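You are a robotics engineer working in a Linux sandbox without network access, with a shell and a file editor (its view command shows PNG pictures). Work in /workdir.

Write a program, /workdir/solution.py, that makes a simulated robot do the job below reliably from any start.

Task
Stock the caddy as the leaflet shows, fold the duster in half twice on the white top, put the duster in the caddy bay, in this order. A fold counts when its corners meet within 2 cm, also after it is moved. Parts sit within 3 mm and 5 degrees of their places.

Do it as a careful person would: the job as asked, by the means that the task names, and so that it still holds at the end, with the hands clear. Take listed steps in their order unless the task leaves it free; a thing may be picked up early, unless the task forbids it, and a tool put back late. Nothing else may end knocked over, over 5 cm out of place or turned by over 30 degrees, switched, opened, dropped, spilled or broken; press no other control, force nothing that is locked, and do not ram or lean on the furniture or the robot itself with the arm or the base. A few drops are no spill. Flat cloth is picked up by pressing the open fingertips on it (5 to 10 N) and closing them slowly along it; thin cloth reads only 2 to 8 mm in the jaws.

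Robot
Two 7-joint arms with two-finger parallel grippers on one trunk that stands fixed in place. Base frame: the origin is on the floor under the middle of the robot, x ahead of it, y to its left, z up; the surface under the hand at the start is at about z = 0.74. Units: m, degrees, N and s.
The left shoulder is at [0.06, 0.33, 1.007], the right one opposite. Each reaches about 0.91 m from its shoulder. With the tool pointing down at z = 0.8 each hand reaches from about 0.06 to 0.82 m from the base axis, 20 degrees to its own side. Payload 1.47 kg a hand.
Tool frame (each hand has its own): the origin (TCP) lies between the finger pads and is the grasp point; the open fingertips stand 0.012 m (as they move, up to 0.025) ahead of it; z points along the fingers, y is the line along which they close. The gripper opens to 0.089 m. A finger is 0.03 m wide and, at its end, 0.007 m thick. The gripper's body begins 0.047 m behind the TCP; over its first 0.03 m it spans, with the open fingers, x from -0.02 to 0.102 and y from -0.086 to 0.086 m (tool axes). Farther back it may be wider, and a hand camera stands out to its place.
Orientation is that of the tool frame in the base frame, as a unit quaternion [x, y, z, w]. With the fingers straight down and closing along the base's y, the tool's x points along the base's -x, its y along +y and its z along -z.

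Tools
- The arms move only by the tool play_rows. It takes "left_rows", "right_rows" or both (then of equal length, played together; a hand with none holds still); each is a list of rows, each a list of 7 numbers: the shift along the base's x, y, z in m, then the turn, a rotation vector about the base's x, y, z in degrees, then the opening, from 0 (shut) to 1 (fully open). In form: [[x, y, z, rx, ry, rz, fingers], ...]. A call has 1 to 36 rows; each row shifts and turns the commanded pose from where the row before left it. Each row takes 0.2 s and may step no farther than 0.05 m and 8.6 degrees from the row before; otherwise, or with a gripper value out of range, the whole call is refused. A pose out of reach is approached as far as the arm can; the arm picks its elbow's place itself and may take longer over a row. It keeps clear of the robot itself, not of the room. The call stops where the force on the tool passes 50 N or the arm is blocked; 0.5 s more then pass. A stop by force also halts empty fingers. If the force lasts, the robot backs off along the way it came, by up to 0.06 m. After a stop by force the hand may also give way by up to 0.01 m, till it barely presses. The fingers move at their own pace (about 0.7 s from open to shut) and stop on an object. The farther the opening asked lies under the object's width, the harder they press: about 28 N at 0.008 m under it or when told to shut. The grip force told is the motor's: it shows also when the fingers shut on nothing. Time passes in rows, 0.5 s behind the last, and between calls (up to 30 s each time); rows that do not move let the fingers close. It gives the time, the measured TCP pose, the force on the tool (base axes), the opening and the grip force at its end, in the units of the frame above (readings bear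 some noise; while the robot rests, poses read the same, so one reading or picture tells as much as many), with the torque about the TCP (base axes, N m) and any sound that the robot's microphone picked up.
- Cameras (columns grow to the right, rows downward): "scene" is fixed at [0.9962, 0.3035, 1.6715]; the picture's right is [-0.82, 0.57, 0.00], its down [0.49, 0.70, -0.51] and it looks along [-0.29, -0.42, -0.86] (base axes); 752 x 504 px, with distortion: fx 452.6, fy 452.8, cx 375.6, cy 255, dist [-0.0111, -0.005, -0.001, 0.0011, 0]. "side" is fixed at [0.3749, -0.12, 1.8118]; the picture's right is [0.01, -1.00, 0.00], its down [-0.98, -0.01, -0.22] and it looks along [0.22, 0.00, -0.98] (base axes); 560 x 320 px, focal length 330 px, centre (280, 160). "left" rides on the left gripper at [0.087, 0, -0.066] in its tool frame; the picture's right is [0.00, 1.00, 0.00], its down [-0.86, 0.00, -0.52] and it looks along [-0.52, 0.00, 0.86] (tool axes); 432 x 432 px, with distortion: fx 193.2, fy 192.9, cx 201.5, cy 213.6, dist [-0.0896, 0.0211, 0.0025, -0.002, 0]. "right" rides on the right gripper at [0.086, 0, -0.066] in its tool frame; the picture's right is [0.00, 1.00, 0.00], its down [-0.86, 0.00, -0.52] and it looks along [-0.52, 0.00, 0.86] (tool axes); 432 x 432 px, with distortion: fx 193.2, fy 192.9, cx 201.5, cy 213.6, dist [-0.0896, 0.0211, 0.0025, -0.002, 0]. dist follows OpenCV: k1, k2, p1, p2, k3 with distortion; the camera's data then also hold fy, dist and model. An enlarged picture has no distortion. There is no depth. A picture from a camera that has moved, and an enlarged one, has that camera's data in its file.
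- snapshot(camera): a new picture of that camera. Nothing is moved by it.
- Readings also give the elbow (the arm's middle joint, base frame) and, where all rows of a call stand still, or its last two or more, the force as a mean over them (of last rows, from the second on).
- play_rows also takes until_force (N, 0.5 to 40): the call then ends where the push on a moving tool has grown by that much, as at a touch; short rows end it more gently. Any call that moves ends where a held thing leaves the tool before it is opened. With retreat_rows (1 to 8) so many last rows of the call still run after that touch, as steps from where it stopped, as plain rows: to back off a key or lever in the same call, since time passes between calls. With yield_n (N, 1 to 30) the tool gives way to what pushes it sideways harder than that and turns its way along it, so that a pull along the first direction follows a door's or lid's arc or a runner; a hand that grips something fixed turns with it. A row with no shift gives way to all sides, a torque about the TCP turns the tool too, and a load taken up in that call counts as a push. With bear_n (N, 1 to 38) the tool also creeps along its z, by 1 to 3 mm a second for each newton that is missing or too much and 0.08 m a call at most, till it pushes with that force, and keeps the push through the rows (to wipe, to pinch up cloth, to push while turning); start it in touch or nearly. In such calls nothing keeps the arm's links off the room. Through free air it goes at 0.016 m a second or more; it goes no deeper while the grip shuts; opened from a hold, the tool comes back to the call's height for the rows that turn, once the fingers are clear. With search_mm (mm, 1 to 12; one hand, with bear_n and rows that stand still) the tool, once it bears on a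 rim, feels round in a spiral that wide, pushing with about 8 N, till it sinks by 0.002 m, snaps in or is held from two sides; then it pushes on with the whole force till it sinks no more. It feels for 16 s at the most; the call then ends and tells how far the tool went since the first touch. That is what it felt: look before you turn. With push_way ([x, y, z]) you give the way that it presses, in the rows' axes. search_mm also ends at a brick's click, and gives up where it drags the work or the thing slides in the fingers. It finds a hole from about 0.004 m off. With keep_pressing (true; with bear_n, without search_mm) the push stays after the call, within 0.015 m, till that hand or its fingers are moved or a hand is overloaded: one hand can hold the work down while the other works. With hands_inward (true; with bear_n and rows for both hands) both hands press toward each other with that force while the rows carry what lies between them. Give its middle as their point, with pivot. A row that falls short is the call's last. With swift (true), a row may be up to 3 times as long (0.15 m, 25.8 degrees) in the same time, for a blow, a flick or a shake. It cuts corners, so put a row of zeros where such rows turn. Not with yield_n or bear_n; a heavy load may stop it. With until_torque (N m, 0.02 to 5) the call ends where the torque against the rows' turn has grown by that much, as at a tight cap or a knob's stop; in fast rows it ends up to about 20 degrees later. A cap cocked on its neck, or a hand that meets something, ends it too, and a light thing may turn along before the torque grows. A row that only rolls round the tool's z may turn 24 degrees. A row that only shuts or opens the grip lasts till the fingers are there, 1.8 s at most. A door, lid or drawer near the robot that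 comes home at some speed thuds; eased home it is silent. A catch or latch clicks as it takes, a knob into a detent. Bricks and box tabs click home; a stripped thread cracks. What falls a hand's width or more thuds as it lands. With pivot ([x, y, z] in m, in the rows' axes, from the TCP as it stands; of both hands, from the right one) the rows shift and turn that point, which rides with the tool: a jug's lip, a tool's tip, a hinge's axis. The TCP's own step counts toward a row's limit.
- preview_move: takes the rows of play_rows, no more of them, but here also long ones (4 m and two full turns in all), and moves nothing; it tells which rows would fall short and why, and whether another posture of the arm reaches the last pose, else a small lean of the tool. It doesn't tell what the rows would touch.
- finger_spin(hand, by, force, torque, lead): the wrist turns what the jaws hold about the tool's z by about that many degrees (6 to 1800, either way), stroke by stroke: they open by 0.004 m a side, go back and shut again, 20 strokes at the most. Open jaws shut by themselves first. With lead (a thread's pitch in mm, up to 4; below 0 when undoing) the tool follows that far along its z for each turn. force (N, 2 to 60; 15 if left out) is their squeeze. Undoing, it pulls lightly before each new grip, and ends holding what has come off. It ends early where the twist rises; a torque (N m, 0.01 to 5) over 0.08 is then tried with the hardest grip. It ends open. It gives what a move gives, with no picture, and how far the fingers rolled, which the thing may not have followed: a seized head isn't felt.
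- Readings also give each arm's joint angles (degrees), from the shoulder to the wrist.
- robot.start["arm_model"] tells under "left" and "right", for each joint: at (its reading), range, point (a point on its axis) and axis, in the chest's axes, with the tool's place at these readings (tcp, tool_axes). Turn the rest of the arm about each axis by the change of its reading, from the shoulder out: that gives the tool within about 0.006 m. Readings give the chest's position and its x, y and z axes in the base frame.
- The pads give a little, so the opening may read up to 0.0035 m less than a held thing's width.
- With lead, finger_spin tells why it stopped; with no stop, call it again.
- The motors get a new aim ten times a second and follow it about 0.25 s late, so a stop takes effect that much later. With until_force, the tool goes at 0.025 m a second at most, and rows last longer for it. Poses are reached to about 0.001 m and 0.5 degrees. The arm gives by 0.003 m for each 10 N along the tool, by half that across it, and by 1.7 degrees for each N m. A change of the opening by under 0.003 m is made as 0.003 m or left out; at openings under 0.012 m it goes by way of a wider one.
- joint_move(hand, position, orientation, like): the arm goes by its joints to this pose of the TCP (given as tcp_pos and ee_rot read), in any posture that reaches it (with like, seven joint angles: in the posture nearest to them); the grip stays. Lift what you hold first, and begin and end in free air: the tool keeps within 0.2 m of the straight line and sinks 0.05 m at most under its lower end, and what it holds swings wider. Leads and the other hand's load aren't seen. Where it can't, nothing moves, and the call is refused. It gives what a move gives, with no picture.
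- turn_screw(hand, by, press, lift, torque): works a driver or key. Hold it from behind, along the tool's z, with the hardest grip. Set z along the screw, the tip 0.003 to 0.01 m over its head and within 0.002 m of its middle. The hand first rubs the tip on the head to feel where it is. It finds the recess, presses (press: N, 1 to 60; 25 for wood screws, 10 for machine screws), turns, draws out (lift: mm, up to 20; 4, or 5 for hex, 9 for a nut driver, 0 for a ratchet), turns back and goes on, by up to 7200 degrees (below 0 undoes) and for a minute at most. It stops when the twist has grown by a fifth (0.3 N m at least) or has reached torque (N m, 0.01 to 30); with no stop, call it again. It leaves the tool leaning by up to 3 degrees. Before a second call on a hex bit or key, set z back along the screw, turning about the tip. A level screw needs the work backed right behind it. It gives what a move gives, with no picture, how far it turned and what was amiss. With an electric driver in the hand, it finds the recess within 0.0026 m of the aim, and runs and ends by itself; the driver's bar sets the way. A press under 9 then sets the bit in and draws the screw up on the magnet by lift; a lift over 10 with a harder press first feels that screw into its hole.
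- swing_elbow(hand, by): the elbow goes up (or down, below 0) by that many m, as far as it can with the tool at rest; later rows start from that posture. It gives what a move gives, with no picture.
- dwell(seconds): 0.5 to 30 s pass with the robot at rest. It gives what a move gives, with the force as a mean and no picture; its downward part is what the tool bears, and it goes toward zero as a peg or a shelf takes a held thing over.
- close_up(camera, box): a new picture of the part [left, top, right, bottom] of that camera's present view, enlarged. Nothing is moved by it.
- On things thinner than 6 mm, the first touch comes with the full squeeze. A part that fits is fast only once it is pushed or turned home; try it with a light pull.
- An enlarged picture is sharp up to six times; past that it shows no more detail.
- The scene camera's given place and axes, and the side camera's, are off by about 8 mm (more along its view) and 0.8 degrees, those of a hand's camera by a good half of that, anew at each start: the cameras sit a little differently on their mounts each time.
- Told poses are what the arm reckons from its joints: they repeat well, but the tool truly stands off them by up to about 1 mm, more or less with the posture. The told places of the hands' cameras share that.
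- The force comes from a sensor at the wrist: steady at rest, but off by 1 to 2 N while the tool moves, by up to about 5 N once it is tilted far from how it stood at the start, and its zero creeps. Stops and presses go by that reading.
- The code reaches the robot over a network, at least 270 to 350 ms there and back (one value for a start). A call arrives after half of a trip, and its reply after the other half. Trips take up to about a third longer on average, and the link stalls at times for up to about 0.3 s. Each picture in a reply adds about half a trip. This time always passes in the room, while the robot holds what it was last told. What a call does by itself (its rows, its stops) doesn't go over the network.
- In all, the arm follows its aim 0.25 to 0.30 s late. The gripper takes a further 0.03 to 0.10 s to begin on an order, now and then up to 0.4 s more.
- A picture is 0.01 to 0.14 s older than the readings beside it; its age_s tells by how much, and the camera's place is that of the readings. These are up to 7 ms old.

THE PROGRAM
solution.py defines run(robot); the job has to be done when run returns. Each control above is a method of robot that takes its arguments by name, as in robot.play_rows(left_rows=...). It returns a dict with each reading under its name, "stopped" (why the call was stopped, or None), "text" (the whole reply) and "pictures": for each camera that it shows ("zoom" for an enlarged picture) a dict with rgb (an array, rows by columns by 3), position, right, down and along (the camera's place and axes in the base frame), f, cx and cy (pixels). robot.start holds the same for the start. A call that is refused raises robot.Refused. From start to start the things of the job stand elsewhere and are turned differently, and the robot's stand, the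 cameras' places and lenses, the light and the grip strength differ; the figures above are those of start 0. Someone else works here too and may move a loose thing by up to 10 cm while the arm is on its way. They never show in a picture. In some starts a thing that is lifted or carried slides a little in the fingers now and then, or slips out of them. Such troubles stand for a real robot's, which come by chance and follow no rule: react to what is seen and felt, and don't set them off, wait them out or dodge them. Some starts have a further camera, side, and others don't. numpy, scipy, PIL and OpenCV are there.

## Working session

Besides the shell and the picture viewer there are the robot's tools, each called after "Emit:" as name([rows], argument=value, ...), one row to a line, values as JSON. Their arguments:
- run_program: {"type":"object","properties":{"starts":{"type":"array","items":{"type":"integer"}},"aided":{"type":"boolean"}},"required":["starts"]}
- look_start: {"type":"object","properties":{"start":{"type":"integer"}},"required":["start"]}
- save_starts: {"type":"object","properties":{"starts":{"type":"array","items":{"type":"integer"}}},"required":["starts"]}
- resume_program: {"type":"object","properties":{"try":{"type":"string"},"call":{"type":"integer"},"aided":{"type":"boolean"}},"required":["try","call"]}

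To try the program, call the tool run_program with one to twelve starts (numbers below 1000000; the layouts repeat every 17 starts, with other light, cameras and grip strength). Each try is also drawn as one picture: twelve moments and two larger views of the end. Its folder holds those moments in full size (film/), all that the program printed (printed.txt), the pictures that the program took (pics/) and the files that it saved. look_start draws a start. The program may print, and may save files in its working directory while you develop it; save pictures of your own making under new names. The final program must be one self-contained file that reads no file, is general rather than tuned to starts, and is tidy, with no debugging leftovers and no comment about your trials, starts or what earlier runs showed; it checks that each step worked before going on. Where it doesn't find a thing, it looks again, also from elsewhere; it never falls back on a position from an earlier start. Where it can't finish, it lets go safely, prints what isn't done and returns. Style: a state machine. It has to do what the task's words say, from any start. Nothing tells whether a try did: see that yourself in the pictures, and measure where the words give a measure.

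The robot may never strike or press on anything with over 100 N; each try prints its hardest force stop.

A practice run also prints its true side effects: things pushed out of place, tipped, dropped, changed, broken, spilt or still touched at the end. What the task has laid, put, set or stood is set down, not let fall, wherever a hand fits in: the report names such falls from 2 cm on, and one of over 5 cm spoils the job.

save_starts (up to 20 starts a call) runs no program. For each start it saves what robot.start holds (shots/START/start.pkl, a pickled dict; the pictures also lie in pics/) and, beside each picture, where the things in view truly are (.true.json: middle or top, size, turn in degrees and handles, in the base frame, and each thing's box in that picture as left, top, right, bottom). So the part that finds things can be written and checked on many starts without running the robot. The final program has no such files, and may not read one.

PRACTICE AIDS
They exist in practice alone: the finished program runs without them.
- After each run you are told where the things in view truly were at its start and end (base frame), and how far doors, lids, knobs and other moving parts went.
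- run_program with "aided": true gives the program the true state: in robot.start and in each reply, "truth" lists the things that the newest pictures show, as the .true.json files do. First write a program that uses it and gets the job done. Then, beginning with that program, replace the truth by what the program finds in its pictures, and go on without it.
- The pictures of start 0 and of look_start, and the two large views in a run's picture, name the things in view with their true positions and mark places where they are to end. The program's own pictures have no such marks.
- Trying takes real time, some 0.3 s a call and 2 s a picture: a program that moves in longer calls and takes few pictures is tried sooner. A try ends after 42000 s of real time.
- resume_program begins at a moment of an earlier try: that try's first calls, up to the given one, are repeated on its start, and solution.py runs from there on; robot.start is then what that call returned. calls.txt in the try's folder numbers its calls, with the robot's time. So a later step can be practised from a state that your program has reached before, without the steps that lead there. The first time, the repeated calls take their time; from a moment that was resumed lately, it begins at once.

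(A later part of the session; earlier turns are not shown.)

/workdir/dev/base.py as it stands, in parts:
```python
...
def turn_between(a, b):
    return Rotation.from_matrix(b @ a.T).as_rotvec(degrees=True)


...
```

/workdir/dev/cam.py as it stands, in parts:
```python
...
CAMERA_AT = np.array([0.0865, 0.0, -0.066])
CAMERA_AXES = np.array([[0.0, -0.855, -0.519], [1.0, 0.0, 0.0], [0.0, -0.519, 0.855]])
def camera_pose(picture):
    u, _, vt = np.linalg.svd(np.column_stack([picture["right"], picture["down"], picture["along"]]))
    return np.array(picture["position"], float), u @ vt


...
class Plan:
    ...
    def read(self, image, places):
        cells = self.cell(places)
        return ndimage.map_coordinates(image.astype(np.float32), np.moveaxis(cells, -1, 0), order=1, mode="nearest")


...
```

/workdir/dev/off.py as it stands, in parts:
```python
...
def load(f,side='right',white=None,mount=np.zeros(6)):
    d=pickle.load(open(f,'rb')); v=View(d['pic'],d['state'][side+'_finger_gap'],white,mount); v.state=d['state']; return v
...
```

Emit:
run_program(starts=[1,2,3,4,5,6])

```text
start 1: the program ran to its end; ended at 221 s after 121 calls; force stops 0; side effects: none; picture: runs/008_start1/film.png
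truly, at the start (base frame, m): spare capacitor middle [0.579, -0.215, 0.766], turned -86.0 degrees; spare capacitor middle [0.614, -0.169, 0.766], turned -72.0 degrees; spare capacitor middle [0.562, -0.079, 0.766], turned -84.0 degrees; spare capacitor middle [0.717, 0.067, 0.766], turned -66.0 degrees; spare capacitor middle [0.699, -0.122, 0.766], turned -102.0 degrees; spare bearing middle [0.687, -0.037, 0.745], turned -79.0 degrees; spare bearing middle [0.759, -0.164, 0.745], turned -69.0 degrees; spare bearing middle [0.75, 0.007, 0.745], turned -61.0 degrees; rubber bobbin middle [0.647, 0.057, 0.753], turned -66.0 degrees; rubber bobbin middle [0.703, -0.19, 0.753], turned -94.0 degrees; duster middle [0.671, 0.211, 0.761], its own corners [[0.72, 0.25, 0.741], [0.786, 0.159, 0.742], [0.646, 0.246, 0.792], [0.588, 0.315, 0.744]], 22% lying open; white top top [0.845, -0.065, 0.74], turned -90.0 degrees; caddy bay top [0.649, -0.375, 0.746], turned -90.0 degrees; wooden caddy middle [0.71, -0.375, 0.769], turned -90.0 degrees
truly, at the end (base frame, m): spare capacitor middle [0.857, -0.405, 0.772], turned -92.0 degrees; spare capacitor middle [0.855, -0.357, 0.772], turned -78.0 degrees; spare capacitor middle [0.851, -0.261, 0.772], turned -92.0 degrees; spare capacitor middle [0.791, 0.075, 0.766], turned -67.0 degrees; spare capacitor middle [0.853, -0.31, 0.772], turned -107.0 degrees; spare bearing middle [0.687, -0.037, 0.745], turned -79.0 degrees; spare bearing middle [0.759, -0.164, 0.745], turned -69.0 degrees; spare bearing middle [0.75, 0.007, 0.745], turned -61.0 degrees; rubber bobbin middle [0.647, 0.057, 0.753], turned -66.0 degrees; rubber bobbin middle [0.703, -0.19, 0.753], turned -94.0 degrees; duster middle [0.671, 0.211, 0.761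], its own corners [[0.72, 0.25, 0.741], [0.786, 0.159, 0.742], [0.646, 0.246, 0.792], [0.588, 0.315, 0.744]], 22% lying open; white top top [0.845, -0.065, 0.74], turned -90.0 degrees; caddy bay top [0.648, -0.366, 0.746], turned -88.0 degrees; wooden caddy middle [0.709, -0.364, 0.769], turned -88.0 degrees
seated 4

start 2: the program ran to its end; ended at 373 s after 209 calls; force stops 0; side effects: none; picture: runs/008_start2/film.png
truly, at the start (base frame, m): spare capacitor middle [0.63, -0.081, 0.766], turned -117.0 degrees; spare capacitor middle [0.622, -0.154, 0.766], turned -89.0 degrees; spare capacitor middle [0.704, -0.001, 0.766], turned -84.0 degrees; spare capacitor middle [0.651, 0.044, 0.766], turned -57.0 degrees; spare capacitor middle [0.758, -0.216, 0.766], turned -73.0 degrees; spare bearing middle [0.546, -0.13, 0.745], turned -67.0 degrees; spare bearing middle [0.695, -0.066, 0.745], turned -104.0 degrees; spare bearing middle [0.767, -0.116, 0.745], turned -64.0 degrees; rubber bobbin middle [0.574, -0.046, 0.753], turned -102.0 degrees; rubber bobbin middle [0.702, -0.204, 0.753], turned -101.0 degrees; duster middle [0.671, 0.211, 0.761], its own corners [[0.72, 0.25, 0.741], [0.786, 0.159, 0.742], [0.646, 0.246, 0.792], [0.588, 0.315, 0.744]], 22% lying open; white top top [0.845, -0.065, 0.74], turned -90.0 degrees; caddy bay top [0.649, -0.375, 0.746], turned -90.0 degrees
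truly, at the end (base frame, m): spare capacitor middle [0.854, -0.418, 0.772], turned -131.0 degrees; spare capacitor middle [0.853, -0.274, 0.772], turned -97.0 degrees; spare capacitor middle [0.853, -0.369, 0.772], turned -79.0 degrees; spare capacitor middle [0.853, -0.322, 0.772], turned -74.0 degrees; spare capacitor middle [0.855, -0.466, 0.772], turned -136.0 degrees; spare bearing middle [0.795, -0.323, 0.773], turned -65.0 degrees; spare bearing middle [0.795, -0.371, 0.773], turned -108.0 degrees; spare bearing middle [0.795, -0.274, 0.773], turned -72.0 degrees; rubber bobbin middle [0.796, -0.418, 0.781], turned -110.0 degrees; rubber bobbin middle [0.796, -0.467, 0.781], turned -43.0 degrees; duster middle [0.671, 0.211, 0.761], its own corners [[0.72, 0.25, 0.741], [0.786, 0.159, 0.742], [0.646, 0.246, 0.792], [0.588, 0.315, 0.744]], 22% lying open; white top top [0.845, -0.065, 0.74], turned -90.0 degrees; caddy bay top [0.646, -0.371, 0.746], turned -89.0 degrees; wooden caddy middle [0.707, -0.371, 0.769], turned -89.0 degrees
seated 10

start 3: the program ran to its end; ended at 374 s after 193 calls; force stops 0; side effects: none; picture: runs/008_start3/film.png
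truly, at the start (base frame, m): spare capacitor middle [0.548, -0.193, 0.766], turned -87.0 degrees; spare capacitor middle [0.653, -0.166, 0.766], turned -114.0 degrees; spare capacitor middle [0.678, 0.064, 0.766], turned -128.0 degrees; spare capacitor middle [0.766, -0.102, 0.766], turned -54.0 degrees; spare capacitor middle [0.764, -0.191, 0.766], turned -120.0 degrees; spare bearing middle [0.706, -0.071, 0.745], turned -85.0 degrees; spare bearing middle [0.596, -0.124, 0.745], turned -72.0 degrees; spare bearing middle [0.54, -0.128, 0.745], turned -92.0 degrees; rubber bobbin middle [0.624, -0.019, 0.753], turned -110.0 degrees; rubber bobbin middle [0.822, -0.156, 0.753], turned -71.0 degrees; duster middle [0.671, 0.211, 0.761], its own corners [[0.72, 0.25, 0.741], [0.786, 0.159, 0.742], [0.646, 0.246, 0.792], [0.588, 0.315, 0.744]], 22% lying open; white top top [0.845, -0.065, 0.74], turned -90.0 degrees; caddy bay top [0.649, -0.375, 0.746], turned -90.0 degrees
truly, at the end (base frame, m): spare capacitor middle [0.843, -0.247, 0.772], turned -88.0 degrees; spare capacitor middle [0.848, -0.295, 0.772], turned -113.0 degrees; spare capacitor middle [0.857, -0.39, 0.772], turned -140.0 degrees; spare capacitor middle [0.862, -0.438, 0.772], turned -57.0 degrees; spare capacitor middle [0.853, -0.343, 0.772], turned -127.0 degrees; spare bearing middle [0.786, -0.252, 0.773], turned -92.0 degrees; spare bearing middle [0.794, -0.349, 0.773], turned -79.0 degrees; spare bearing middle [0.789, -0.3, 0.773], turned -99.0 degrees; rubber bobbin middle [0.804, -0.444, 0.781], turned -128.0 degrees; rubber bobbin middle [0.799, -0.396, 0.781], turned -70.0 degrees; duster middle [0.671, 0.211, 0.761], its own corners [[0.72, 0.25, 0.741], [0.786, 0.159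, 0.742], [0.646, 0.246, 0.792], [0.588, 0.315, 0.744]], 22% lying open; white top top [0.845, -0.065, 0.74], turned -90.0 degrees; caddy bay top [0.646, -0.363, 0.746], turned -84.0 degrees; wooden caddy middle [0.707, -0.357, 0.769], turned -84.0 degrees
seated 10

start 4: the program ran to its end; ended at 463 s after 227 calls; force stops 0; side effects: kit bobbin3 is still touched; picture: runs/008_start4/film.png
truly, at the start (base frame, m): spare capacitor middle [0.636, -0.142, 0.766], turned -112.0 degrees; spare capacitor middle [0.608, -0.211, 0.766], turned -108.0 degrees; spare capacitor middle [0.57, -0.075, 0.766], turned -87.0 degrees; spare capacitor middle [0.752, -0.113, 0.766], turned -59.0 degrees; spare capacitor middle [0.695, -0.098, 0.766], turned -87.0 degrees; spare bearing middle [0.571, -0.146, 0.745], turned -111.0 degrees; spare bearing middle [0.701, -0.045, 0.745], turned -53.0 degrees; spare bearing middle [0.632, -0.068, 0.745], turned -124.0 degrees; rubber bobbin middle [0.562, 0.015, 0.753], turned -125.0 degrees; rubber bobbin middle [0.689, -0.184, 0.753], turned -107.0 degrees; duster middle [0.671, 0.211, 0.761], its own corners [[0.72, 0.25, 0.741], [0.786, 0.159, 0.742], [0.646, 0.246, 0.792], [0.588, 0.315, 0.744]], 22% lying open; white top top [0.845, -0.065, 0.74], turned -90.0 degrees; caddy bay top [0.649, -0.375, 0.746], turned -90.0 degrees; wooden caddy middle [0.71, -0.375, 0.769], turned -90.0 degrees
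truly, at the end (base frame, m): spare capacitor middle [0.843, -0.381, 0.772], turned -167.0 degrees; spare capacitor middle [0.833, -0.476, 0.772], turned -116.0 degrees; spare capacitor middle [0.852, -0.285, 0.772], turned -105.0 degrees; spare capacitor middle [0.837, -0.429, 0.772], turned -58.0 degrees; spare capacitor middle [0.846, -0.333, 0.772], turned -144.0 degrees; spare bearing middle [0.79, -0.327, 0.773], turned -127.0 degrees; spare bearing middle [0.784, -0.376, 0.773], turned -34.0 degrees; spare bearing middle [0.794, -0.279, 0.773], turned -145.0 degrees; rubber bobbin middle [0.763, -0.437, 0.974], turned -138.0 degrees; rubber bobbin middle [0.689, -0.184, 0.753], turned -107.0 degrees; duster middle [0.671, 0.211, 0.761], its own corners [[0.72, 0.25, 0.741], [0.786, 0.159, 0.742], [0.646, 0.246, 0.792], [0.588, 0.315, 0.744]], 22% lying open; white top top [0.845, -0.065, 0.74], turned -90.0 degrees; caddy bay top [0.636, -0.361, 0.746], turned -96.0 degrees; wooden caddy middle [0.697, -0.367, 0.769], turned -96.0 degrees; caddy leaflet middle [1.021, -0.385, 0.873], turned -85.0 degrees
seated 8

start 5: the program ran to its end; ended at 359 s after 179 calls; force stops 0; side effects: none; picture: runs/008_start5/film.png
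truly, at the start (base frame, m): spare capacitor middle [0.654, -0.118, 0.766], turned -117.0 degrees; spare capacitor middle [0.648, -0.212, 0.766], turned -85.0 degrees; spare capacitor middle [0.63, -0.054, 0.766], turned -76.0 degrees; spare capacitor middle [0.628, 0.006, 0.766], turned -57.0 degrees; spare capacitor middle [0.737, -0.125, 0.766], turned -104.0 degrees; spare bearing middle [0.551, -0.143, 0.745], turned -98.0 degrees; spare bearing middle [0.732, -0.071, 0.745], turned -122.0 degrees; spare bearing middle [0.752, -0.188, 0.745], turned -77.0 degrees; rubber bobbin middle [0.566, -0.075, 0.753], turned -108.0 degrees; rubber bobbin middle [0.785, -0.1, 0.753], turned -90.0 degrees; duster middle [0.671, 0.211, 0.761], its own corners [[0.72, 0.25, 0.741], [0.786, 0.159, 0.742], [0.646, 0.246, 0.792], [0.588, 0.315, 0.744]], 22% lying open; white top top [0.845, -0.065, 0.74], turned -90.0 degrees; caddy bay top [0.649, -0.375, 0.746], turned -90.0 degrees
truly, at the end (base frame, m): spare capacitor middle [0.845, -0.409, 0.772], turned -127.0 degrees; spare capacitor middle [0.845, -0.457, 0.772], turned -91.0 degrees; spare capacitor middle [0.844, -0.314, 0.772], turned -89.0 degrees; spare capacitor middle [0.845, -0.265, 0.772], turned -72.0 degrees; spare capacitor middle [0.845, -0.361, 0.772], turned -175.0 degrees; spare bearing middle [0.787, -0.313, 0.773], turned -108.0 degrees; spare bearing middle [0.787, -0.265, 0.773], turned -137.0 degrees; spare bearing middle [0.787, -0.361, 0.773], turned -18.0 degrees; rubber bobbin middle [0.787, -0.457, 0.781], turned -166.0 degrees; rubber bobbin middle [0.786, -0.409, 0.781], turned -76.0 degrees; duster middle [0.671, 0.211, 0.761], its own corners [[0.72, 0.25, 0.741], [0.786, 0.159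, 0.742], [0.646, 0.246, 0.792], [0.588, 0.315, 0.744]], 22% lying open; white top top [0.845, -0.065, 0.74], turned -90.0 degrees; caddy bay top [0.637, -0.361, 0.746], turned -90.0 degrees; wooden caddy middle [0.698, -0.361, 0.769], turned -90.0 degrees
seated 10

start 6: the program ran to its end; ended at 233 s after 142 calls; force stops 0; side effects: none; picture: runs/008_start6/film.png
truly, at the start (base frame, m): spare capacitor middle [0.542, -0.207, 0.766], turned -85.0 degrees; spare capacitor middle [0.588, -0.213, 0.766], turned -94.0 degrees; spare capacitor middle [0.668, -0.069, 0.766], turned -91.0 degrees; spare capacitor middle [0.686, 0.042, 0.766], turned -109.0 degrees; spare capacitor middle [0.692, -0.143, 0.766], turned -90.0 degrees; spare bearing middle [0.584, -0.136, 0.745], turned -94.0 degrees; spare bearing middle [0.642, -0.127, 0.745], turned -71.0 degrees; spare bearing middle [0.702, -0.014, 0.745], turned -74.0 degrees; rubber bobbin middle [0.587, -0.027, 0.753], turned -70.0 degrees; rubber bobbin middle [0.656, -0.2, 0.753], turned -76.0 degrees; duster middle [0.671, 0.211, 0.761], its own corners [[0.72, 0.25, 0.741], [0.786, 0.159, 0.742], [0.646, 0.246, 0.792], [0.588, 0.315, 0.744]], 22% lying open; white top top [0.845, -0.065, 0.74], turned -90.0 degrees; caddy bay top [0.649, -0.375, 0.746], turned -90.0 degrees
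truly, at the end (base frame, m): spare capacitor middle [0.858, -0.279, 0.772], turned -94.0 degrees; spare capacitor middle [0.624, -0.235, 0.754], turned 91.0 degrees; spare capacitor middle [0.857, -0.327, 0.772], turned -107.0 degrees; spare capacitor middle [0.857, -0.376, 0.772], turned -125.0 degrees; spare capacitor middle [0.857, -0.423, 0.772], turned -97.0 degrees; spare bearing middle [0.584, -0.136, 0.745], turned -94.0 degrees; spare bearing middle [0.642, -0.127, 0.745], turned -71.0 degrees; spare bearing middle [0.702, -0.014, 0.745], turned -74.0 degrees; rubber bobbin middle [0.587, -0.027, 0.753], turned -70.0 degrees; rubber bobbin middle [0.66, -0.199, 0.753], turned -68.0 degrees; duster middle [0.671, 0.211, 0.761], its own corners [[0.72, 0.25, 0.741], [0.786, 0.159, 0.742], [0.646, 0.246, 0.792], [0.588, 0.315, 0.744]], 22% lying open; white top top [0.845, -0.065, 0.74], turned -90.0 degrees; caddy bay top [0.65, -0.375, 0.746], turned -90.0 degrees; wooden caddy middle [0.711, -0.375, 0.769], turned -90.0 degrees; caddy leaflet middle [1.035, -0.322, 0.873], turned -91.0 degrees
seated 4
```

```bash
cd /workdir/runs; for s in 1 2 3 4 5 6; do echo == $s; grep -E "# (pick|held|miss|left|searched|PLACE|RETRY|last|caddy)|Trace|Error|\['" 008_start$s/log.txt | grep -v survey | sed -E 's/^[0-9]+ play_.*(\[.[A-Za-z].*)$/\1/' | awk '{printf "%s ", $0} /# pick/{printf "\n"}' | sed -E 's/  # //g; s/ +/ /g; s/(\.[0-9]{2})[0-9]+/\1/g' | cut -c1-520 | head -14; done
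```

```text
== 1
pick capacitor 11.62 0.03 0.04 
last look [ 0.42 -0.22 -0. ] 0.68 caddy [ 0.85 -0.37 0.76] 0.44 0.77 held [-1.43 0.64 -0.58] [0.01 0.00 0.99] 0.93 miss [ 1.10 -1.07 -5.49] left -0.60 [-0.1 -0.1 0.4] pick capacitor 8.12 0.03 0.01 
last look [ 0.52 0.07 -0. ] 0.79 caddy [ 0.85 -0.37 0.76] 0.14 0.87 held [-1.07 1.61 -0.47] [0.00 0.00 1. ] 1.0 miss [ 1.43 0.18 -5.33] left 20.52 [-0.2 -0.1 -0.5] ['the right tool went since the first touch: [-0.00, -0.00, -0.02]', 'stopped in row 2 (right hand): it sank and bears again, or is held from two sides; the commanded pose is now the measured one'] searched -0.44 [-0.3 0. 0.4] [ 1.25 -0.11 0.44] pick capacitor 16.16 0.03 0.02 
last look [0. 0. 0.] 0.0 RETRY pick capacitor 6.31 0.03 0.01 
last look [ 0.29 -0.24 -0. ] 0.77 caddy [ 0.85 -0.37 0.76] 0.17 0.86 held [-1.99 0.85 -0.53] [0.01 0.00 0.99] 1.0 miss [ 1.51 -1.55 -4.65] left 19.95 [-0.4 0.1 -0.3] ['the right tool went since the first touch: [-0.00, 0.00, -0.00]'] searched -0.91 [-0.8 -3.2 8. ] [ 3.99 -10.12 0.91] pick capacitor 7.55 0.03 0.00 
last look [ 0.62 -0.26 -0. ] 0.64 caddy [ 0.85 -0.36 0.76] 1.50 0.82 held [-1.76 1.03 -0.65] [0.01 0.00 0.99] 0.96 miss [ 0.90 -0.76 -5.36] left 20.05 [-0.4 0. -0.7] ['the right tool went since the first touch: [0.00, 0.00, 0.0]'] searched -1.00 [-1.2 -3.2 7.4] [-0.70 -9.89 1.00] RETRY RETRY RETRY RETRY 
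== 2
pick capacitor 7.34 0.03 0.02 
last look [ 0.46 0.25 -0. ] 0.72 caddy [ 0.85 -0.37 0.76 ] -0.53 0.71 held [ 1.02 0.68 -0.72] [ 0.00 -0.00 1. ] 0.96 miss [-1.69 -1.36 -4.77] left -0.31 [ 0.4 -0.1 3.1] pick capacitor 17.29 0.03 0.02 
last look [ 0.30 0.43 -0. ] 0.72 caddy [ 0.85 -0.37 0.76 ] -0.67 0.79 held [ 0.94 0.05 -1.11] [ 0.00 -0. 1. ] 1.0 miss [-1.09 -0.68 -5.36] left -0.63 [ 0.1 -0.4 -0.6] pick capacitor -7.99 0.03 0.00 
last look [ 0.30 0.36 -0. ] 0.68 caddy [ 0.85 -0.37 0.76 ] -0.61 0.77 held [0.00 0.54 0.00] [-0.00 0.00 1. ] 0.96 miss [-1.11 -0.76 -4.71] left 20.01 [-0.3 -1. -0.9] ['the right tool went since the first touch: [-0.00, 0.01, -0.00]'] searched -1.25 [-5.1 -4.5 8.9] [ 2.15 -10.32 1.25] RETRY pick capacitor 13.55 0.03 0.02 
last look [ 0.22 0.54 -0. ] 0.68 caddy [ 0.85 -0.36 0.76 ] 0.55 0.72 held [ 1.02 0.55 -0.82] [ 0.00 -0. 1. ] 0.93 miss [-0.56 -0.51 -5.05] left -0.62 [-1.9 0. 2.6] pick capacitor -25.81 0.03 0.00 
last look [ 0.58 0.62 -0. ] 0.43 RETRY pick capacitor 64.23 0.03 0.00 
last look [-0.01 0.91 -0. ] 0.62 caddy [ 0.85 -0.36 0.76 ] 0.84 0.71 held [ 0.97 0.85 -1.20] [0.01 0.00 0.99] 1.03 miss [-0.64 -0.16 -4.49] left 20.99 [ 0.1 -0.5 -0.6] ['the right tool went since the first touch: [-0.00, -0.00, -0.02]', 'stopped in row 2 (right hand): it sank and bears again, or is held from two sides; the commanded pose is now the measured one'] searched -0.86 [ 0.4 0. -0.1] [ 2.86 -0.30 0.86] pick bearing 6.80 0.04 0.02 
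last look [ 0.17 0.21 -0. ] 1.0 caddy [ 0.85 -0.36 0.76 ] 0.30 0.84 held [ 0.43 0.52 -1.38] [0.03 0.00 0.99] 1.03 miss [-0.29 -0.18 -4.82] left -1.77 [-0.4 0.2 2.2] pick bearing -2.62 0.04 0.00 
last look [-0.01 0.17 -0. ] 1.0 caddy [ 0.85 -0.36 0.76 ] 0.30 0.78 held [-0.35 0.84 -1.67] [0.03 0.00 0.99] 1.03 miss [-1.61 -0.74 -5.11 ] left -1.17 [ 1.2 -0.7 2.3] pick bearing 12.54 0.04 0.05 
last look [ 0.06 0.19 -0. ] 0.97 RETRY pick bearing 7.68 0.04 0.02 
last look [-0.16 0.50 -0. ] 1.0 caddy [ 0.85 -0.36 0.76 ] 0.22 0.67 held [-0.62 0.45 -1.63] [0.02 0.00 0.99] 1.03 miss [-0.31 -0.16 -5.07] left -1.52 [-0.1 -0.1 -0.3] pick bobbin 13.92 0.04 0.12 
last look [ 0.02 0.13 -0. ] 1.0 caddy [ 0.85 -0.36 0.76 ] 0.37 0.64 held [-0.30 0.57 -2.05] [0.00 0. 1. ] 0.78 miss [-0.91 -0.70 -5.63] left -1.66 [-1.3 0. 2.2] pick bobbin -58.97 0.04 0.00 
last look [-0.39 0.58 -0. ] 1.0 caddy [ 0.85 -0.36 0.76 ] 0.29 0.85 held [-1.20 0.38 -2.17] [0.01 0.00 0.99] 0.71 miss [-0.50 -0.65 -4.90] left 26.90 [ 0.2 -0.5 -0.4] ['the right tool went since the first touch: [0.00, -0.00, -0.00]'] searched -1.69 [-1. 0.5 7.2] [-1.48 2.05 1.69] 
== 3
pick capacitor 5.63 0.03 0.02 
last look [ 0.16 0.37 -0. ] 0.81 caddy [ 0.85 -0.37 0.76 ] -0.01 0.75 held [-1.71 -0.10 -0.72] [0.00 0. 1. ] 1.0 miss [ 1.79 -0.25 -4.49] left 1.87 [-0.5 0.3 0.6] pick capacitor 5.48 0.03 0.00 
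last look [ 0.39 -0.25 -0. ] 0.75 caddy [ 0.85 -0.37 0.76 ] -0.33 0.81 held [-1.30 -0.55 -0.04] [0.02 0. 0.99] 1.03 miss [ 0.77 0.22 -4.86] left 20.56 [-0.6 0. 0.5] ['the right tool went since the first touch: [-0.00, 0.00, 0.00]'] searched 0.06 [-8.4 -5.5 11.5] [ 6.07 -6.08 -0.06] pick capacitor 6.08 0.03 0.01 
last look [ 0.46 -0.02 -0. ] 0.81 caddy [ 0.85 -0.36 0.76 ] 0.86 0.78 held [-1.66 -0.24 -0.66] [ 0.00 -0. 1. ] 1.03 miss [ 1.75 -0.36 -5.04] left -0.75 [-1.1 0.6 0.6] pick capacitor 17.50 0.03 0.01 
last look [ 0.41 0.26 -0. ] 0.77 caddy [ 0.85 -0.36 0.76 ] 0.86 0.77 held [-1.28 -0.47 0.33] [0.00 0.00 1. ] 1.03 miss [ 1.54 -0.43 -4.55] left 4.14 [-1.1 0.3 0.5] ['the right tool went since the first touch: [-0.00, 0.01, 0.00]'] searched 0.47 [-7.8 -5.1 11.7] [ 1.48 -9.61 -0.47 ] RETRY pick capacitor 7.88 0.03 0.02 
last look [ 0.06 -0.23 -0. ] 0.77 caddy [ 0.85 -0.36 0.76 ] 2.66 0.80 held [-1.77 0.27 -0.86] [0.01 0.00 0.99] 0.96 miss [ 1.73 -0.37 -4.61] left -0.88 [-0.4 0.4 1.5] pick bearing 11.76 0.04 0.02 
last look [ 0.16 -0.17 -0. ] 1.0 caddy [ 0.85 -0.36 0.76 ] 2.73 0.88 held [-1.93 -0.22 -1.23] [0.02 0.00 0.99] 1.02 miss [ 1.75 -0.36 -4.86] left 0.45 [-0.6 0.3 0.8] pick bearing 12.72 0.04 0.01 
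last look [-0.23 0.10 -0. ] 1.0 caddy [ 0.85 -0.36 0.76 ] 2.67 0.91 held [-2.55 -0.14 -1.47] [0.02 0.00 0.99] 1.02 miss [ 2.02 -0.49 -4.93] left 14.03 [-0.7 0.1 0.8] ['the right tool went since the first touch: [-0.00, 0.00, -0.01]', 'stopped in row 2 (right hand): it sank and bears again, or is held from two sides; the commanded pose is now the measured one'] searched -1.66 [-0.3 0.5 1.5] [ 3.02 -0.39 1.66] pick bearing 10.98 0.04 0.05 
last look [ 0.22 -0.14 -0. ] 1.0 caddy [ 0.85 -0.36 0.76 ] 2.70 0.87 held [-2.02 -0.40 -1.70] [0.03 0.00 0.99] 1.01 miss [ 1.37 -0.33 -4.36] left 4.66 [-2.3 0.1 2.2] ['the right tool went since the first touch: [-0.00, 0.01, 0.0]'] searched -1.61 [2.7 3.4 7. ] [ 2.86 -12.73 1.61] pick bobbin 7.88 0.04 0.02 
last look [-0.07 -0.05 0. ] 1.0 caddy [ 0.85 -0.35 0.76 ] 5.59 0.5 held [-2.63 0.09 -1.62] [0.00 0.00 1. ] 0.87 miss [ 0.41 -0.45 -4.95] left 28.14 [-0.4 0. 1.3] ['the right tool went since the first touch: [-0.00, -0.01, -0.00]', 'stopped in row 2 (right hand): it sank and bears again, or is held from two sides; the commanded pose is now the measured one'] searched 22.84 [-0.7 0.1 1.2] [ 6.01 12.35 -22.84 ] caddy [ 0.85 -0.34 0.76 ] 5.23 0.92 held [-1.79 -0.24 -0.17 ] [-0.00 -0.00 1. ] 0.93 miss [ 0.74 -0.82 -4.67
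last look [ 0.18 0.05 -0. ] 1.0 caddy [ 0.85 -0.34 0.76 ] 5.27 1.0 held [-2.17 -0.33 -2.14] [-0.01 -0.00 0.99] 0.94 miss [ 1.62 -0.30 -4.49] left 10.49 [-0.1 0.3 0.9] ['the right tool went since the first touch: [0.00, 0.00, -0.00]', 'stopped in row 2 (right hand): it sank and bears again, or is held from two sides; the commanded pose is now the measured one'] searched -2.36 [1.7 3.4 0.9] [-0.27 -5.25 2.36] 
== 4
pick capacitor 11.50 0.03 0.00 
last look [ 0.67 -0.05 -0. ] 0.77 caddy [ 0.85 -0.37 0.76] 0.24 0.77 held [ 0.53 -0.10 -0.94] [0.01 0.00 0.99] 0.96 miss [-1.61 -1.10 -5.67] left 0.64 [-0.4 0.2 0.7] pick capacitor 45.09 0.03 0.00 
last look [ 0.76 -0.27 0. ] 0.72 caddy [ 0.85 -0.37 0.76] 0.01 0.86 held [ 1.01 -0.65 -0.49] [0.01 0. 0.99] 1.03 miss [-1.40 -1.24 -5.71] left 20.31 [-0.2 0.1 -0.3] ['the right tool went since the first touch: [-0.00, -0.00, 0.00]'] searched 0.18 [6.6 1.8 6.1] [ 6.34 6.37 -0.18] pick capacitor 48.01 0.03 0.00 
last look [ 0.52 0.21 -0. ] 0.83 caddy [ 0.84 -0.38 0.76] -0.53 0.85 held [ 0.86 -0.09 -1.41] [-0.01 -0. 0.99] 0.93 miss [-1.13 -0.63 -6.49] left 19.48 [-0.3 0. -0.3] ['the right tool went since the first touch: [0.00, -0.00, -0.00]'] searched -1.54 [0.8 0. 6.5] [-2.24 1.43 1.54 ] pick capacitor 7.37 0.03 0.01 
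last look [ 1.15 1.09 -0. ] 0.16 RETRY pick capacitor 5.16 0.03 0.01 
last look [ 0.22 0.06 -0. ] 0.77 caddy [ 0.85 -0.38 0.76] -1.48 0.85 held [ 0.88 -0.38 -0.62] [-0.00 0. 1. ] 1.03 miss [-0.44 0.16 -5.16] left -0.93 [-1.6 0.6 2.9] pick capacitor 7.17 0.03 0.00 
last look [ 0.34 -0.19 -0. ] 0.75 caddy [ 0.85 -0.38 0.76] -1.34 0.81 held [ 0.50 0.00 -0.61] [ 0.00 -0.00 1. ] 1.0 miss [-1.94 -0.68 -5.58] left -0.51 [-0.2 -0.4 0.2] pick bearing 9.63 0.04 0.02 
last look [ 0.49 -0.48 -0. ] 1.0 caddy [ 0.85 -0.38 0.76] -1.41 0.80 held [ 0.80 -0.38 -0.49 ] [ 0.03 -0.00 0.99] 1.04 miss [-1.06 -0.68 -5.29] left 14.49 [-0.3 -0.1 -0.7] ['the right tool went since the first touch: [-0.00, 0.01, 0.00]'] searched -0.48 [-5.3 2.7 9. ] [ -0.61 -13.94 0.48] pick bearing 9.77 0.04 0.01 
last look [ 0.29 -0.54 0. ] 1.0 caddy [ 0.85 -0.38 0.76] -0.53 0.49 held [ 0.39 -0.49 -0.57] [ 0.03 -0.00 0.99] 1.01 miss [-0.56 -1.11 -5.43] left 17.43 [ 0.1 -0.2 -0.1] ['the right tool went since the first touch: [-0.00, -0.00, -0.00]', 'stopped in row 2 (right hand): it sank and bears again, or is held from two sides; the commanded pose is now the measured one'] searched 9.92 [-0.8 -0.2 0.1] [ 2.58 3.16 -9.92] caddy [ 0.85 -0.38 0.76] -2.93 0.42 held [ 0.04 -0.00 0.35] [ 0.03 -0.00 0.99] 1.01 miss [-1.22 -1.01 -
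last look [ 0.20 -0.13 -0. ] 1.0 ['stopped in row 3 (right hand): the held thing left the tool; the commanded pose is now the measured one'] PLACE FAILED RETRY pick bearing 8.93 0.04 0.05 
last look [ 0.28 -0.46 -0. ] 1.0 caddy [ 0.85 -0.38 0.76] -2.98 0.49 held [ 0.61 -0.33 -0.86] [ 0.03 -0.00 0.99] 1.0 miss [-1.10 0.85 -6.34] left 17.04 [-0.4 0.1 0.3] ['the right tool went since the first touch: [-0.00, -0.00, -0.00]'] searched 15.39 [-1.8 -1.2 7.9] [ 8.63 3.12 -15.39 ] caddy [ 0.85 -0.39 0.76] -3.45 0.49 held [-0.05 0.16 0.04] [ 0.04 -0.00 0.99 ] 1.02 miss [-0.67 -0.91 -5.40] left 17.39 [ 0.2 0.2 -0.5] ['the right tool went since the first touch: [-0.00, 0.01, -0.01]', 'stopped in row 2 (right han
last look [ 0.11 -0.35 0. ] 1.0 caddy [ 0.84 -0.39 0.76] -3.91 0.50 held [ 0.46 -0.37 -1.08] [-0.00 0.00 1. ] 0.94 miss [-0.72 -0.29 -5.61] left 28.71 [-0.1 0.3 -0.1] ['the right tool went since the first touch: [-0.00, -0.00, -0.00]', 'stopped in row 2 (right hand): it sank and bears again, or is held from two sides; the commanded pose is now the measured one'] searched 21.21 [-0.9 0.1 0.4] [ 1.38 9.42 -21.21] caddy [ 0.84 -0.39 0.76] -3.92 0.50 held [-2.47 -0.18 0.87] [-0.01 0.00 0.99] 0.90 miss [-0.98 -0.31 -5.7
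== 5
pick capacitor 15.61 0.03 0.01 
last look [ 0.17 0.19 -0. ] 0.64 caddy [ 0.85 -0.37 0.76] -0.20 0.75 held [-0.76 0.00 -0.65] [0.01 0. 0.99] 1.0 miss [ 0.54 0.04 -4.83] left -0.76 [-0.6 -0.5 -0.3] pick capacitor 10.89 0.03 0.01 
last look [ 0.27 -0.04 -0. ] 0.66 caddy [ 0.85 -0.37 0.76] -0.37 0.83 held [-0.95 -0.03 -0.93] [ 0.00 -0. 1. ] 1.03 miss [ 1.13 1.72 -4.25] left 19.66 [-0.4 0.2 -0.6] ['the right tool went since the first touch: [-0.00, -0.00, -0.00]'] searched -0.87 [ 4.9 -2.1 7. ] [7.99 6.75 0.87] pick capacitor 71.84 0.03 0.00 
last look [-0.02 0.06 -0. ] 0.72 caddy [ 0.85 -0.38 0.76] -0.56 0.83 held [-0.86 0.08 -0.24] [ 0.00 -0. 1. ] 1.03 miss [ 0.62 0.30 -4.17] left -0.23 [-1.1 0.3 -0.4] pick capacitor 9.70 0.03 0.02 
last look [ 0.30 -0.31 -0. ] 0.70 caddy [ 0.85 -0.38 0.76] -0.63 0.83 held [-1.02 -0.02 -1.12] [ 0.01 -0.00 0.99] 1.03 miss [ 0.73 0.16 -4.46] left -0.93 [-0.1 0.4 0.4] pick capacitor 6.36 0.03 0.00 
last look [0.25 0.32 0. ] 0.68 caddy [ 0.85 -0.38 0.76] -0.26 0.77 held [-1.15 0.39 -1.18] [ 0.00 -0. 1. ] 0.96 miss [ 1.00 0.62 -4.61] left 20.21 [ 0.1 0.3 -0.6] ['the right tool went since the first touch: [0.00, 0.00, 0.0]'] searched -0.74 [ 1.2 -2.8 6. ] [-1.91 -8.56 0.74] pick bearing 16.12 0.04 0.00 
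last look [0.13 0.03 0. ] 1.0 caddy [ 0.85 -0.37 0.76] 0.70 0.85 held [-1.50 -0.09 -1.61 ] [0.02 0. 0.99] 1.04 miss [ 1.12 1.45 -5.30] left 13.20 [ 0. 0.4 -0.4] ['the right tool went since the first touch: [-0.00, -0.00, -0.01]', 'stopped in row 2 (right hand): it sank and bears again, or is held from two sides; the commanded pose is now the measured one'] searched -1.65 [0.7 0.6 0.7] [1.10 0.63 1.65 ] pick bearing 10.92 0.04 0.01 
last look [ 0.24 -0.21 0. ] 1.0 caddy [ 0.85 -0.37 0.76] 0.76 0.83 held [-0.46 -0.08 -1.34] [0.01 0.00 0.99] 1.02 miss [ 1.23 0.54 -3.95] left 13.55 [-0.3 0.3 -0.3] ['the right tool went since the first touch: [-0.00, -0.00, -0.01]', 'stopped in row 2 (right hand): it sank and bears again, or is held from two sides; the commanded pose is now the measured one'] searched -1.50 [-0.7 0. 1. ] [0.51 0.11 1.50] pick bearing -58.36 0.04 0.00 
last look [-0.03 -0.14 -0. ] 1.0 caddy [ 0.85 -0.37 0.76] 0.73 0.73 held [-1.34 -0.10 -1.41] [0.02 0.00 0.99] 1.02 miss [ 1.56 -0.01 -3.94] left -1.35 [-0.7 0.5 0.1] pick bobbin -17.38 0.04 0.00 
last look [-0.05 0.37 -0. ] 1.0 caddy [ 0.85 -0.37 0.76] 0.83 0.83 held [-1.75 -0.16 -2.11] [0.01 0.00 0.99] 0.80 miss [ 1.04 1.71 -4.99] left 25.98 [-0.1 0.3 0. ] ['the right tool went since the first touch: [-0.00, 0.00, -0.00]'] searched -2.77 [-1.2 -5.2 9.9] [ 9.78 -0.13 2.77] pick bobbin 51.77 0.04 0.00 
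last look [-0.36 0.11 -0. ] 1.0 caddy [ 0.84 -0.37 0.76] 0.11 1.0 held [-1.69 0.09 -1.84] [0.00 0.00 1. ] 0.77 miss [ 0.77 0.46 -3.65] left 26.34 [-0.2 0.3 0.1] ['the right tool went since the first touch: [-0.00, 0.01, -0.00]'] searched -2.23 [-7.5 -4. 10.5] [ 1.56 -9.71 2.23] 
== 6
pick capacitor 9.31 0.03 0.00 
last look [ 0.06 -0.62 -0. ] 0.72 caddy [ 0.85 -0.37 0.76] 0.52 0.78 held [-1.27 0.08 -0.87] [-0.00 -0. 1. ] 0.96 miss [ 1.37 -1.69 -4.53] left -0.76 [-1.2 1.2 -0.1] pick capacitor 17.47 0.03 0.00 
last look [ 0.51 -0.18 -0. ] 0.60 ['stopped in row 3 (right hand): the held thing left the tool; the commanded pose is now the measured one'] PLACE FAILED RETRY pick capacitor 28.30 0.03 0.00 
last look [ 0.74 0.25 -0. ] 0.20 RETRY pick capacitor 13.40 0.03 0.02 
last look [ 0.18 -0.71 -0. ] 0.70 caddy [ 0.85 -0.37 0.76] 0.40 0.85 held [-1.42 -0.12 -0.12] [0.00 0.00 1. ] 1.03 miss [ 1.70 -0.18 -3.46] left -0.34 [-1.7 1.7 -0.1] pick capacitor 15.72 0.03 0.02 
last look [ 0.50 -0.58 -0. ] 0.77 caddy [ 0.85 -0.37 0.76] 0.43 0.80 held [-0.79 0.08 -0.37] [0.00 0. 1. ] 1.03 miss [ 1.71 -1.44 -4.92] left -0.38 [-1. 1.1 -0.4] pick capacitor 6.51 0.03 0.02 
last look [ 0.21 -0.48 -0. ] 0.70 caddy [ 0.85 -0.37 0.76] 0.40 0.77 held [-1.24 0.61 -0.62] [-0.00 -0. 1. ] 1.0 miss [ 1.08 -0.87 -4.66] left -0.23 [-1. 1. 0.3] RETRY RETRY RETRY 
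```

```bash
cd /workdir/runs; grep -B7 -A8 "left the tool" 008_start6/log.txt | cut -c1-230;  grep -B5 -A8 "left the tool" 008_start4/log.txt | cut -c1-230; grep -B3 -E "last look.* 0\.[0-4]" 008_start[246]/log.txt | grep -E "pic |last"; tail -22 008_start1/log.txt | grep survey; cd ../dev; python3 - <<'E'
import pickle,numpy as np
exec(open('base.py').read()); exec(open('cam.py').read())
np.set_printoptions(precision=5,suppress=True,linewidth=200)
A=[];B=[]
for s in range(17):
    d=pickle.load(open(f'/workdir/shots/{s}/start.pkl','rb'))
    for side in ('left','right'):
        p=d['pictures'][side]; R=Rotation.from_quat(d[side+'_ee_rot']).as_matrix()
        c,C=camera_pose(p); A.append((c-d[side+'_tcp_pos'])@R); B.append(R.T@C)
print(np.mean(A,0),np.std(A,0),np.mean(B,0))
d=pickle.load(open(f'/workdir/shots/6/start.pkl','rb')); p=d['pictures']['right']; R=Rotation.from_quat(d['right_ee_rot']).as_matrix(); c,C=camera_pose(p)
print((c-C@CAMERA_AXES.T@CAMERA_AT-d['right_tcp_pos'])*1000, turn_between(R,C@CAMERA_AXES.T))
E
```

```text
  # close look [ 0.5871 -0.2135  0.7397] 0.8542
  # pick capacitor 17.4718 0.0386 0.0061
44 play_ t71.2/54 |r[ 0.5837 -0.2129  0.8249] F[-1.   0.9 -0.2] g38.5/0 J[-5, 16, 14, 138, -14, -3, 4]  
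45 pic right 
  # last look [ 0.5178 -0.1854 -0.    ] 0.6042
46 play_ t73.7/56 |r[ 0.5824 -0.2129  0.7988] F[-1.3  1.2 -0.3] g38.5/0 J[2, 20, 7, 138, -14, -8, 5]  
47 play_ t75.8/57 |r[ 0.5824 -0.2134  0.7989] F[-1.3  1.  -0.2] g26.6/27 J[2, 20, 7, 138, -14, -8, 5]  
48 play_ t77.4/59 |r[ 0.5829 -0.2128  0.8673] F[-1.   1.1 -0.3] g18.7/0 J[-16, 10, 27, 139, -7, 2, -1]  ['stopped in row 3 (right hand): the held thing left the tool; the commanded pose is now the measured one']
49 play_ t80.0/60 |r[ 0.824  -0.3273  0.8671] F[-0.8  0.8 -0.2] g18.7/0 J[-6, 47, 8, 78, -12, 26, 7]  
  # PLACE FAILED
50 pic right 
51 pic scene 
52 play_ t82.9/63 |r[ 0.8245 -0.3272  0.99  ] F[-1.1  0.9 -0.3] g18.7/0 J[-6, 40, 10, 69, -9, 42, 4]  
53 pic right 
  # RETRY
54 play_ t85.7/65 |r[ 0.6163 -0.1986  0.9692] F[-1.   1.1  0. ] g88.9/0 J[4, 3, 10, 125, -19, 24, 29]  
155 play_ t303.1/300 |r[ 0.6978 -0.0442  0.825 ] F[ 0.1 -0.2 -0.3] g43.6/0 J[46, 42, -23, 98, 15, 15, 10]  
156 pic right 
  # last look [ 0.2014 -0.1345 -0.    ] 1.0
157 play_ t306.7/302 |r[ 0.6988 -0.0472  0.7686] F[-0.2 -0.3 -0.2] g43.6/0 J[43, 48, -20, 97, 16, 9, 9]  
158 play_ t309.0/304 |r[ 0.6989 -0.047   0.769 ] F[-0.1  0.  -0.1] g32.0/18 J[43, 48, -20, 97, 16, 9, 9]  
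159 play_ t310.5/305 |r[ 0.6988 -0.0466  0.8372] F[ 0.1 -0.1 -0.2] g24.8/0 J[46, 40, -23, 98, 14, 16, 10]  ['stopped in row 3 (right hand): the held thing left the tool; the commanded pose is now the measured one']
160 play_ t314.1/307 |r[ 0.7699 -0.3775  0.8371] F[ 0.  -0.1 -0.3] g24.8/0 J[6, 40, -11, 95, 20, 16, -15]  
  # PLACE FAILED
161 pic right 
162 pic scene 
163 play_ t317.9/311 |r[ 0.7703 -0.379   0.9895] F[ 0.2 -0.1 -0.8] g24.8/0 J[11, 28, -18, 88, 15, 35, -10]  
164 pic right 
  # RETRY
165 play_ t321.2/313 |r[ 0.6189 -0.2002  0.9706] F[-0.1 -0.4 -0.1] g88.4/0 J[36, 4, -22, 124, -14, 24, 26]  
008_start2/log.txt-29 pic right 
008_start2/log.txt:  # last look [ 0.4642  0.2562 -0.    ] 0.7292
008_start2/log.txt-43 pic right 
008_start2/log.txt:  # last look [ 0.3068  0.4349 -0.    ] 0.7292
008_start2/log.txt-57 pic right 
008_start2/log.txt:  # last look [ 0.3042  0.3678 -0.    ] 0.6875
008_start2/log.txt-82 pic right 
008_start2/log.txt:  # last look [ 0.2278  0.5427 -0.    ] 0.6875
008_start2/log.txt-96 pic right 
008_start2/log.txt:  # last look [ 0.5811  0.6285 -0.    ] 0.4375
008_start2/log.txt-123 pic right 
008_start2/log.txt:  # last look [ 0.1735  0.2125 -0.    ] 1.0
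008_start2/log.txt-137 pic right 
008_start2/log.txt:  # last look [-0.0158  0.1705 -0.    ] 1.0
008_start2/log.txt-151 pic right 
008_start2/log.txt:  # last look [ 0.0676  0.1985 -0.    ] 0.9792
008_start2/log.txt-181 pic right 
008_start2/log.txt:  # last look [ 0.0292  0.1353 -0.    ] 1.0
008_start4/log.txt-58 pic right 
008_start4/log.txt:  # last look [ 0.5231  0.2142 -0.    ] 0.8333
008_start4/log.txt-74 pic right 
008_start4/log.txt:  # last look [ 1.1506  1.0909 -0.    ] 0.1667
008_start4/log.txt-86 pic right 
008_start4/log.txt:  # last look [ 0.2259  0.0677 -0.    ] 0.7708
008_start4/log.txt-103 pic right 
008_start4/log.txt:  # last look [ 0.343  -0.1953 -0.    ] 0.75
008_start4/log.txt-117 pic right 
008_start4/log.txt:  # last look [ 0.4976 -0.4855 -0.    ] 1.0
008_start4/log.txt-133 pic right 
008_start4/log.txt:  # last look [ 0.2941 -0.5415  0.    ] 1.0
008_start4/log.txt-156 pic right 
008_start4/log.txt:  # last look [ 0.2014 -0.1345 -0.    ] 1.0
008_start4/log.txt-174 pic right 
008_start4/log.txt:  # last look [ 0.2813 -0.4634 -0.    ] 1.0
008_start4/log.txt-195 pic right 
008_start4/log.txt:  # last look [ 0.114  -0.3599  0.    ] 1.0
008_start6/log.txt-28 pic right 
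008_start6/log.txt:  # last look [ 0.0653 -0.6222 -0.    ] 0.7292
008_start6/log.txt-63 pic right 
008_start6/log.txt:  # last look [ 0.7463  0.2575 -0.    ] 0.2083
008_start6/log.txt-75 pic right 
008_start6/log.txt:  # last look [ 0.1854 -0.7185 -0.    ] 0.7083
008_start6/log.txt-103 pic right 
008_start6/log.txt:  # last look [ 0.2164 -0.482  -0.    ] 0.7083
  # survey [('capacitor', [0.788, 0.076], 1.0), ('bearing', [0.749, 0.008], 1.0), ('bearing', [0.76, -0.163], 1.0), ('bobbin', [0.646, 0.057], 1.0), ('bobbin', [0.702, -0.19], 1.0), ('bearing', [0.686, -0.035], 0.99)]
  # survey [('capacitor', [0.788, 0.076], 1.0), ('bearing', [0.749, 0.008], 1.0), ('bearing', [0.76, -0.163], 1.0), ('bobbin', [0.646, 0.056], 1.0), ('bobbin', [0.702, -0.19], 1.0), ('bearing', [0.686, -0.037], 1.0)]
  # survey [('capacitor', [0.788, 0.076], 1.0), ('bearing', [0.749, 0.008], 1.0), ('bearing', [0.76, -0.163], 1.0), ('bobbin', [0.646, 0.057], 1.0), ('bobbin', [0.702, -0.19], 1.0), ('bearing', [0.686, -0.037], 0.97)]
[ 0.08644 -0.00008 -0.06622] [0.00058 0.00047 0.00041] [[-0.00014 -0.85581 -0.51729]
 [ 1.      -0.00027  0.00017]
 [-0.00029 -0.51729  0.85581]]
[ 0.66123 -0.56077  0.31465] [-0.02488  0.16269  0.04493]
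```

```bash
cd /workdir/dev; grep " pic " ../runs/008_start6/log.txt | awk '{printf "%s ",$1}'; ./show 3 432 008_start6:55,57,59,61,63 008_start4:74
```

```text
3 6 8 10 12 14 16 18 20 22 24 26 28 33 34 43 45 50 51 53 55 57 59 61 63 67 69 71 73 75 80 81 87 89 94 95 101 103 108 109 115 118 120 122 124 127 129 131 133 136 138 140 142 
```

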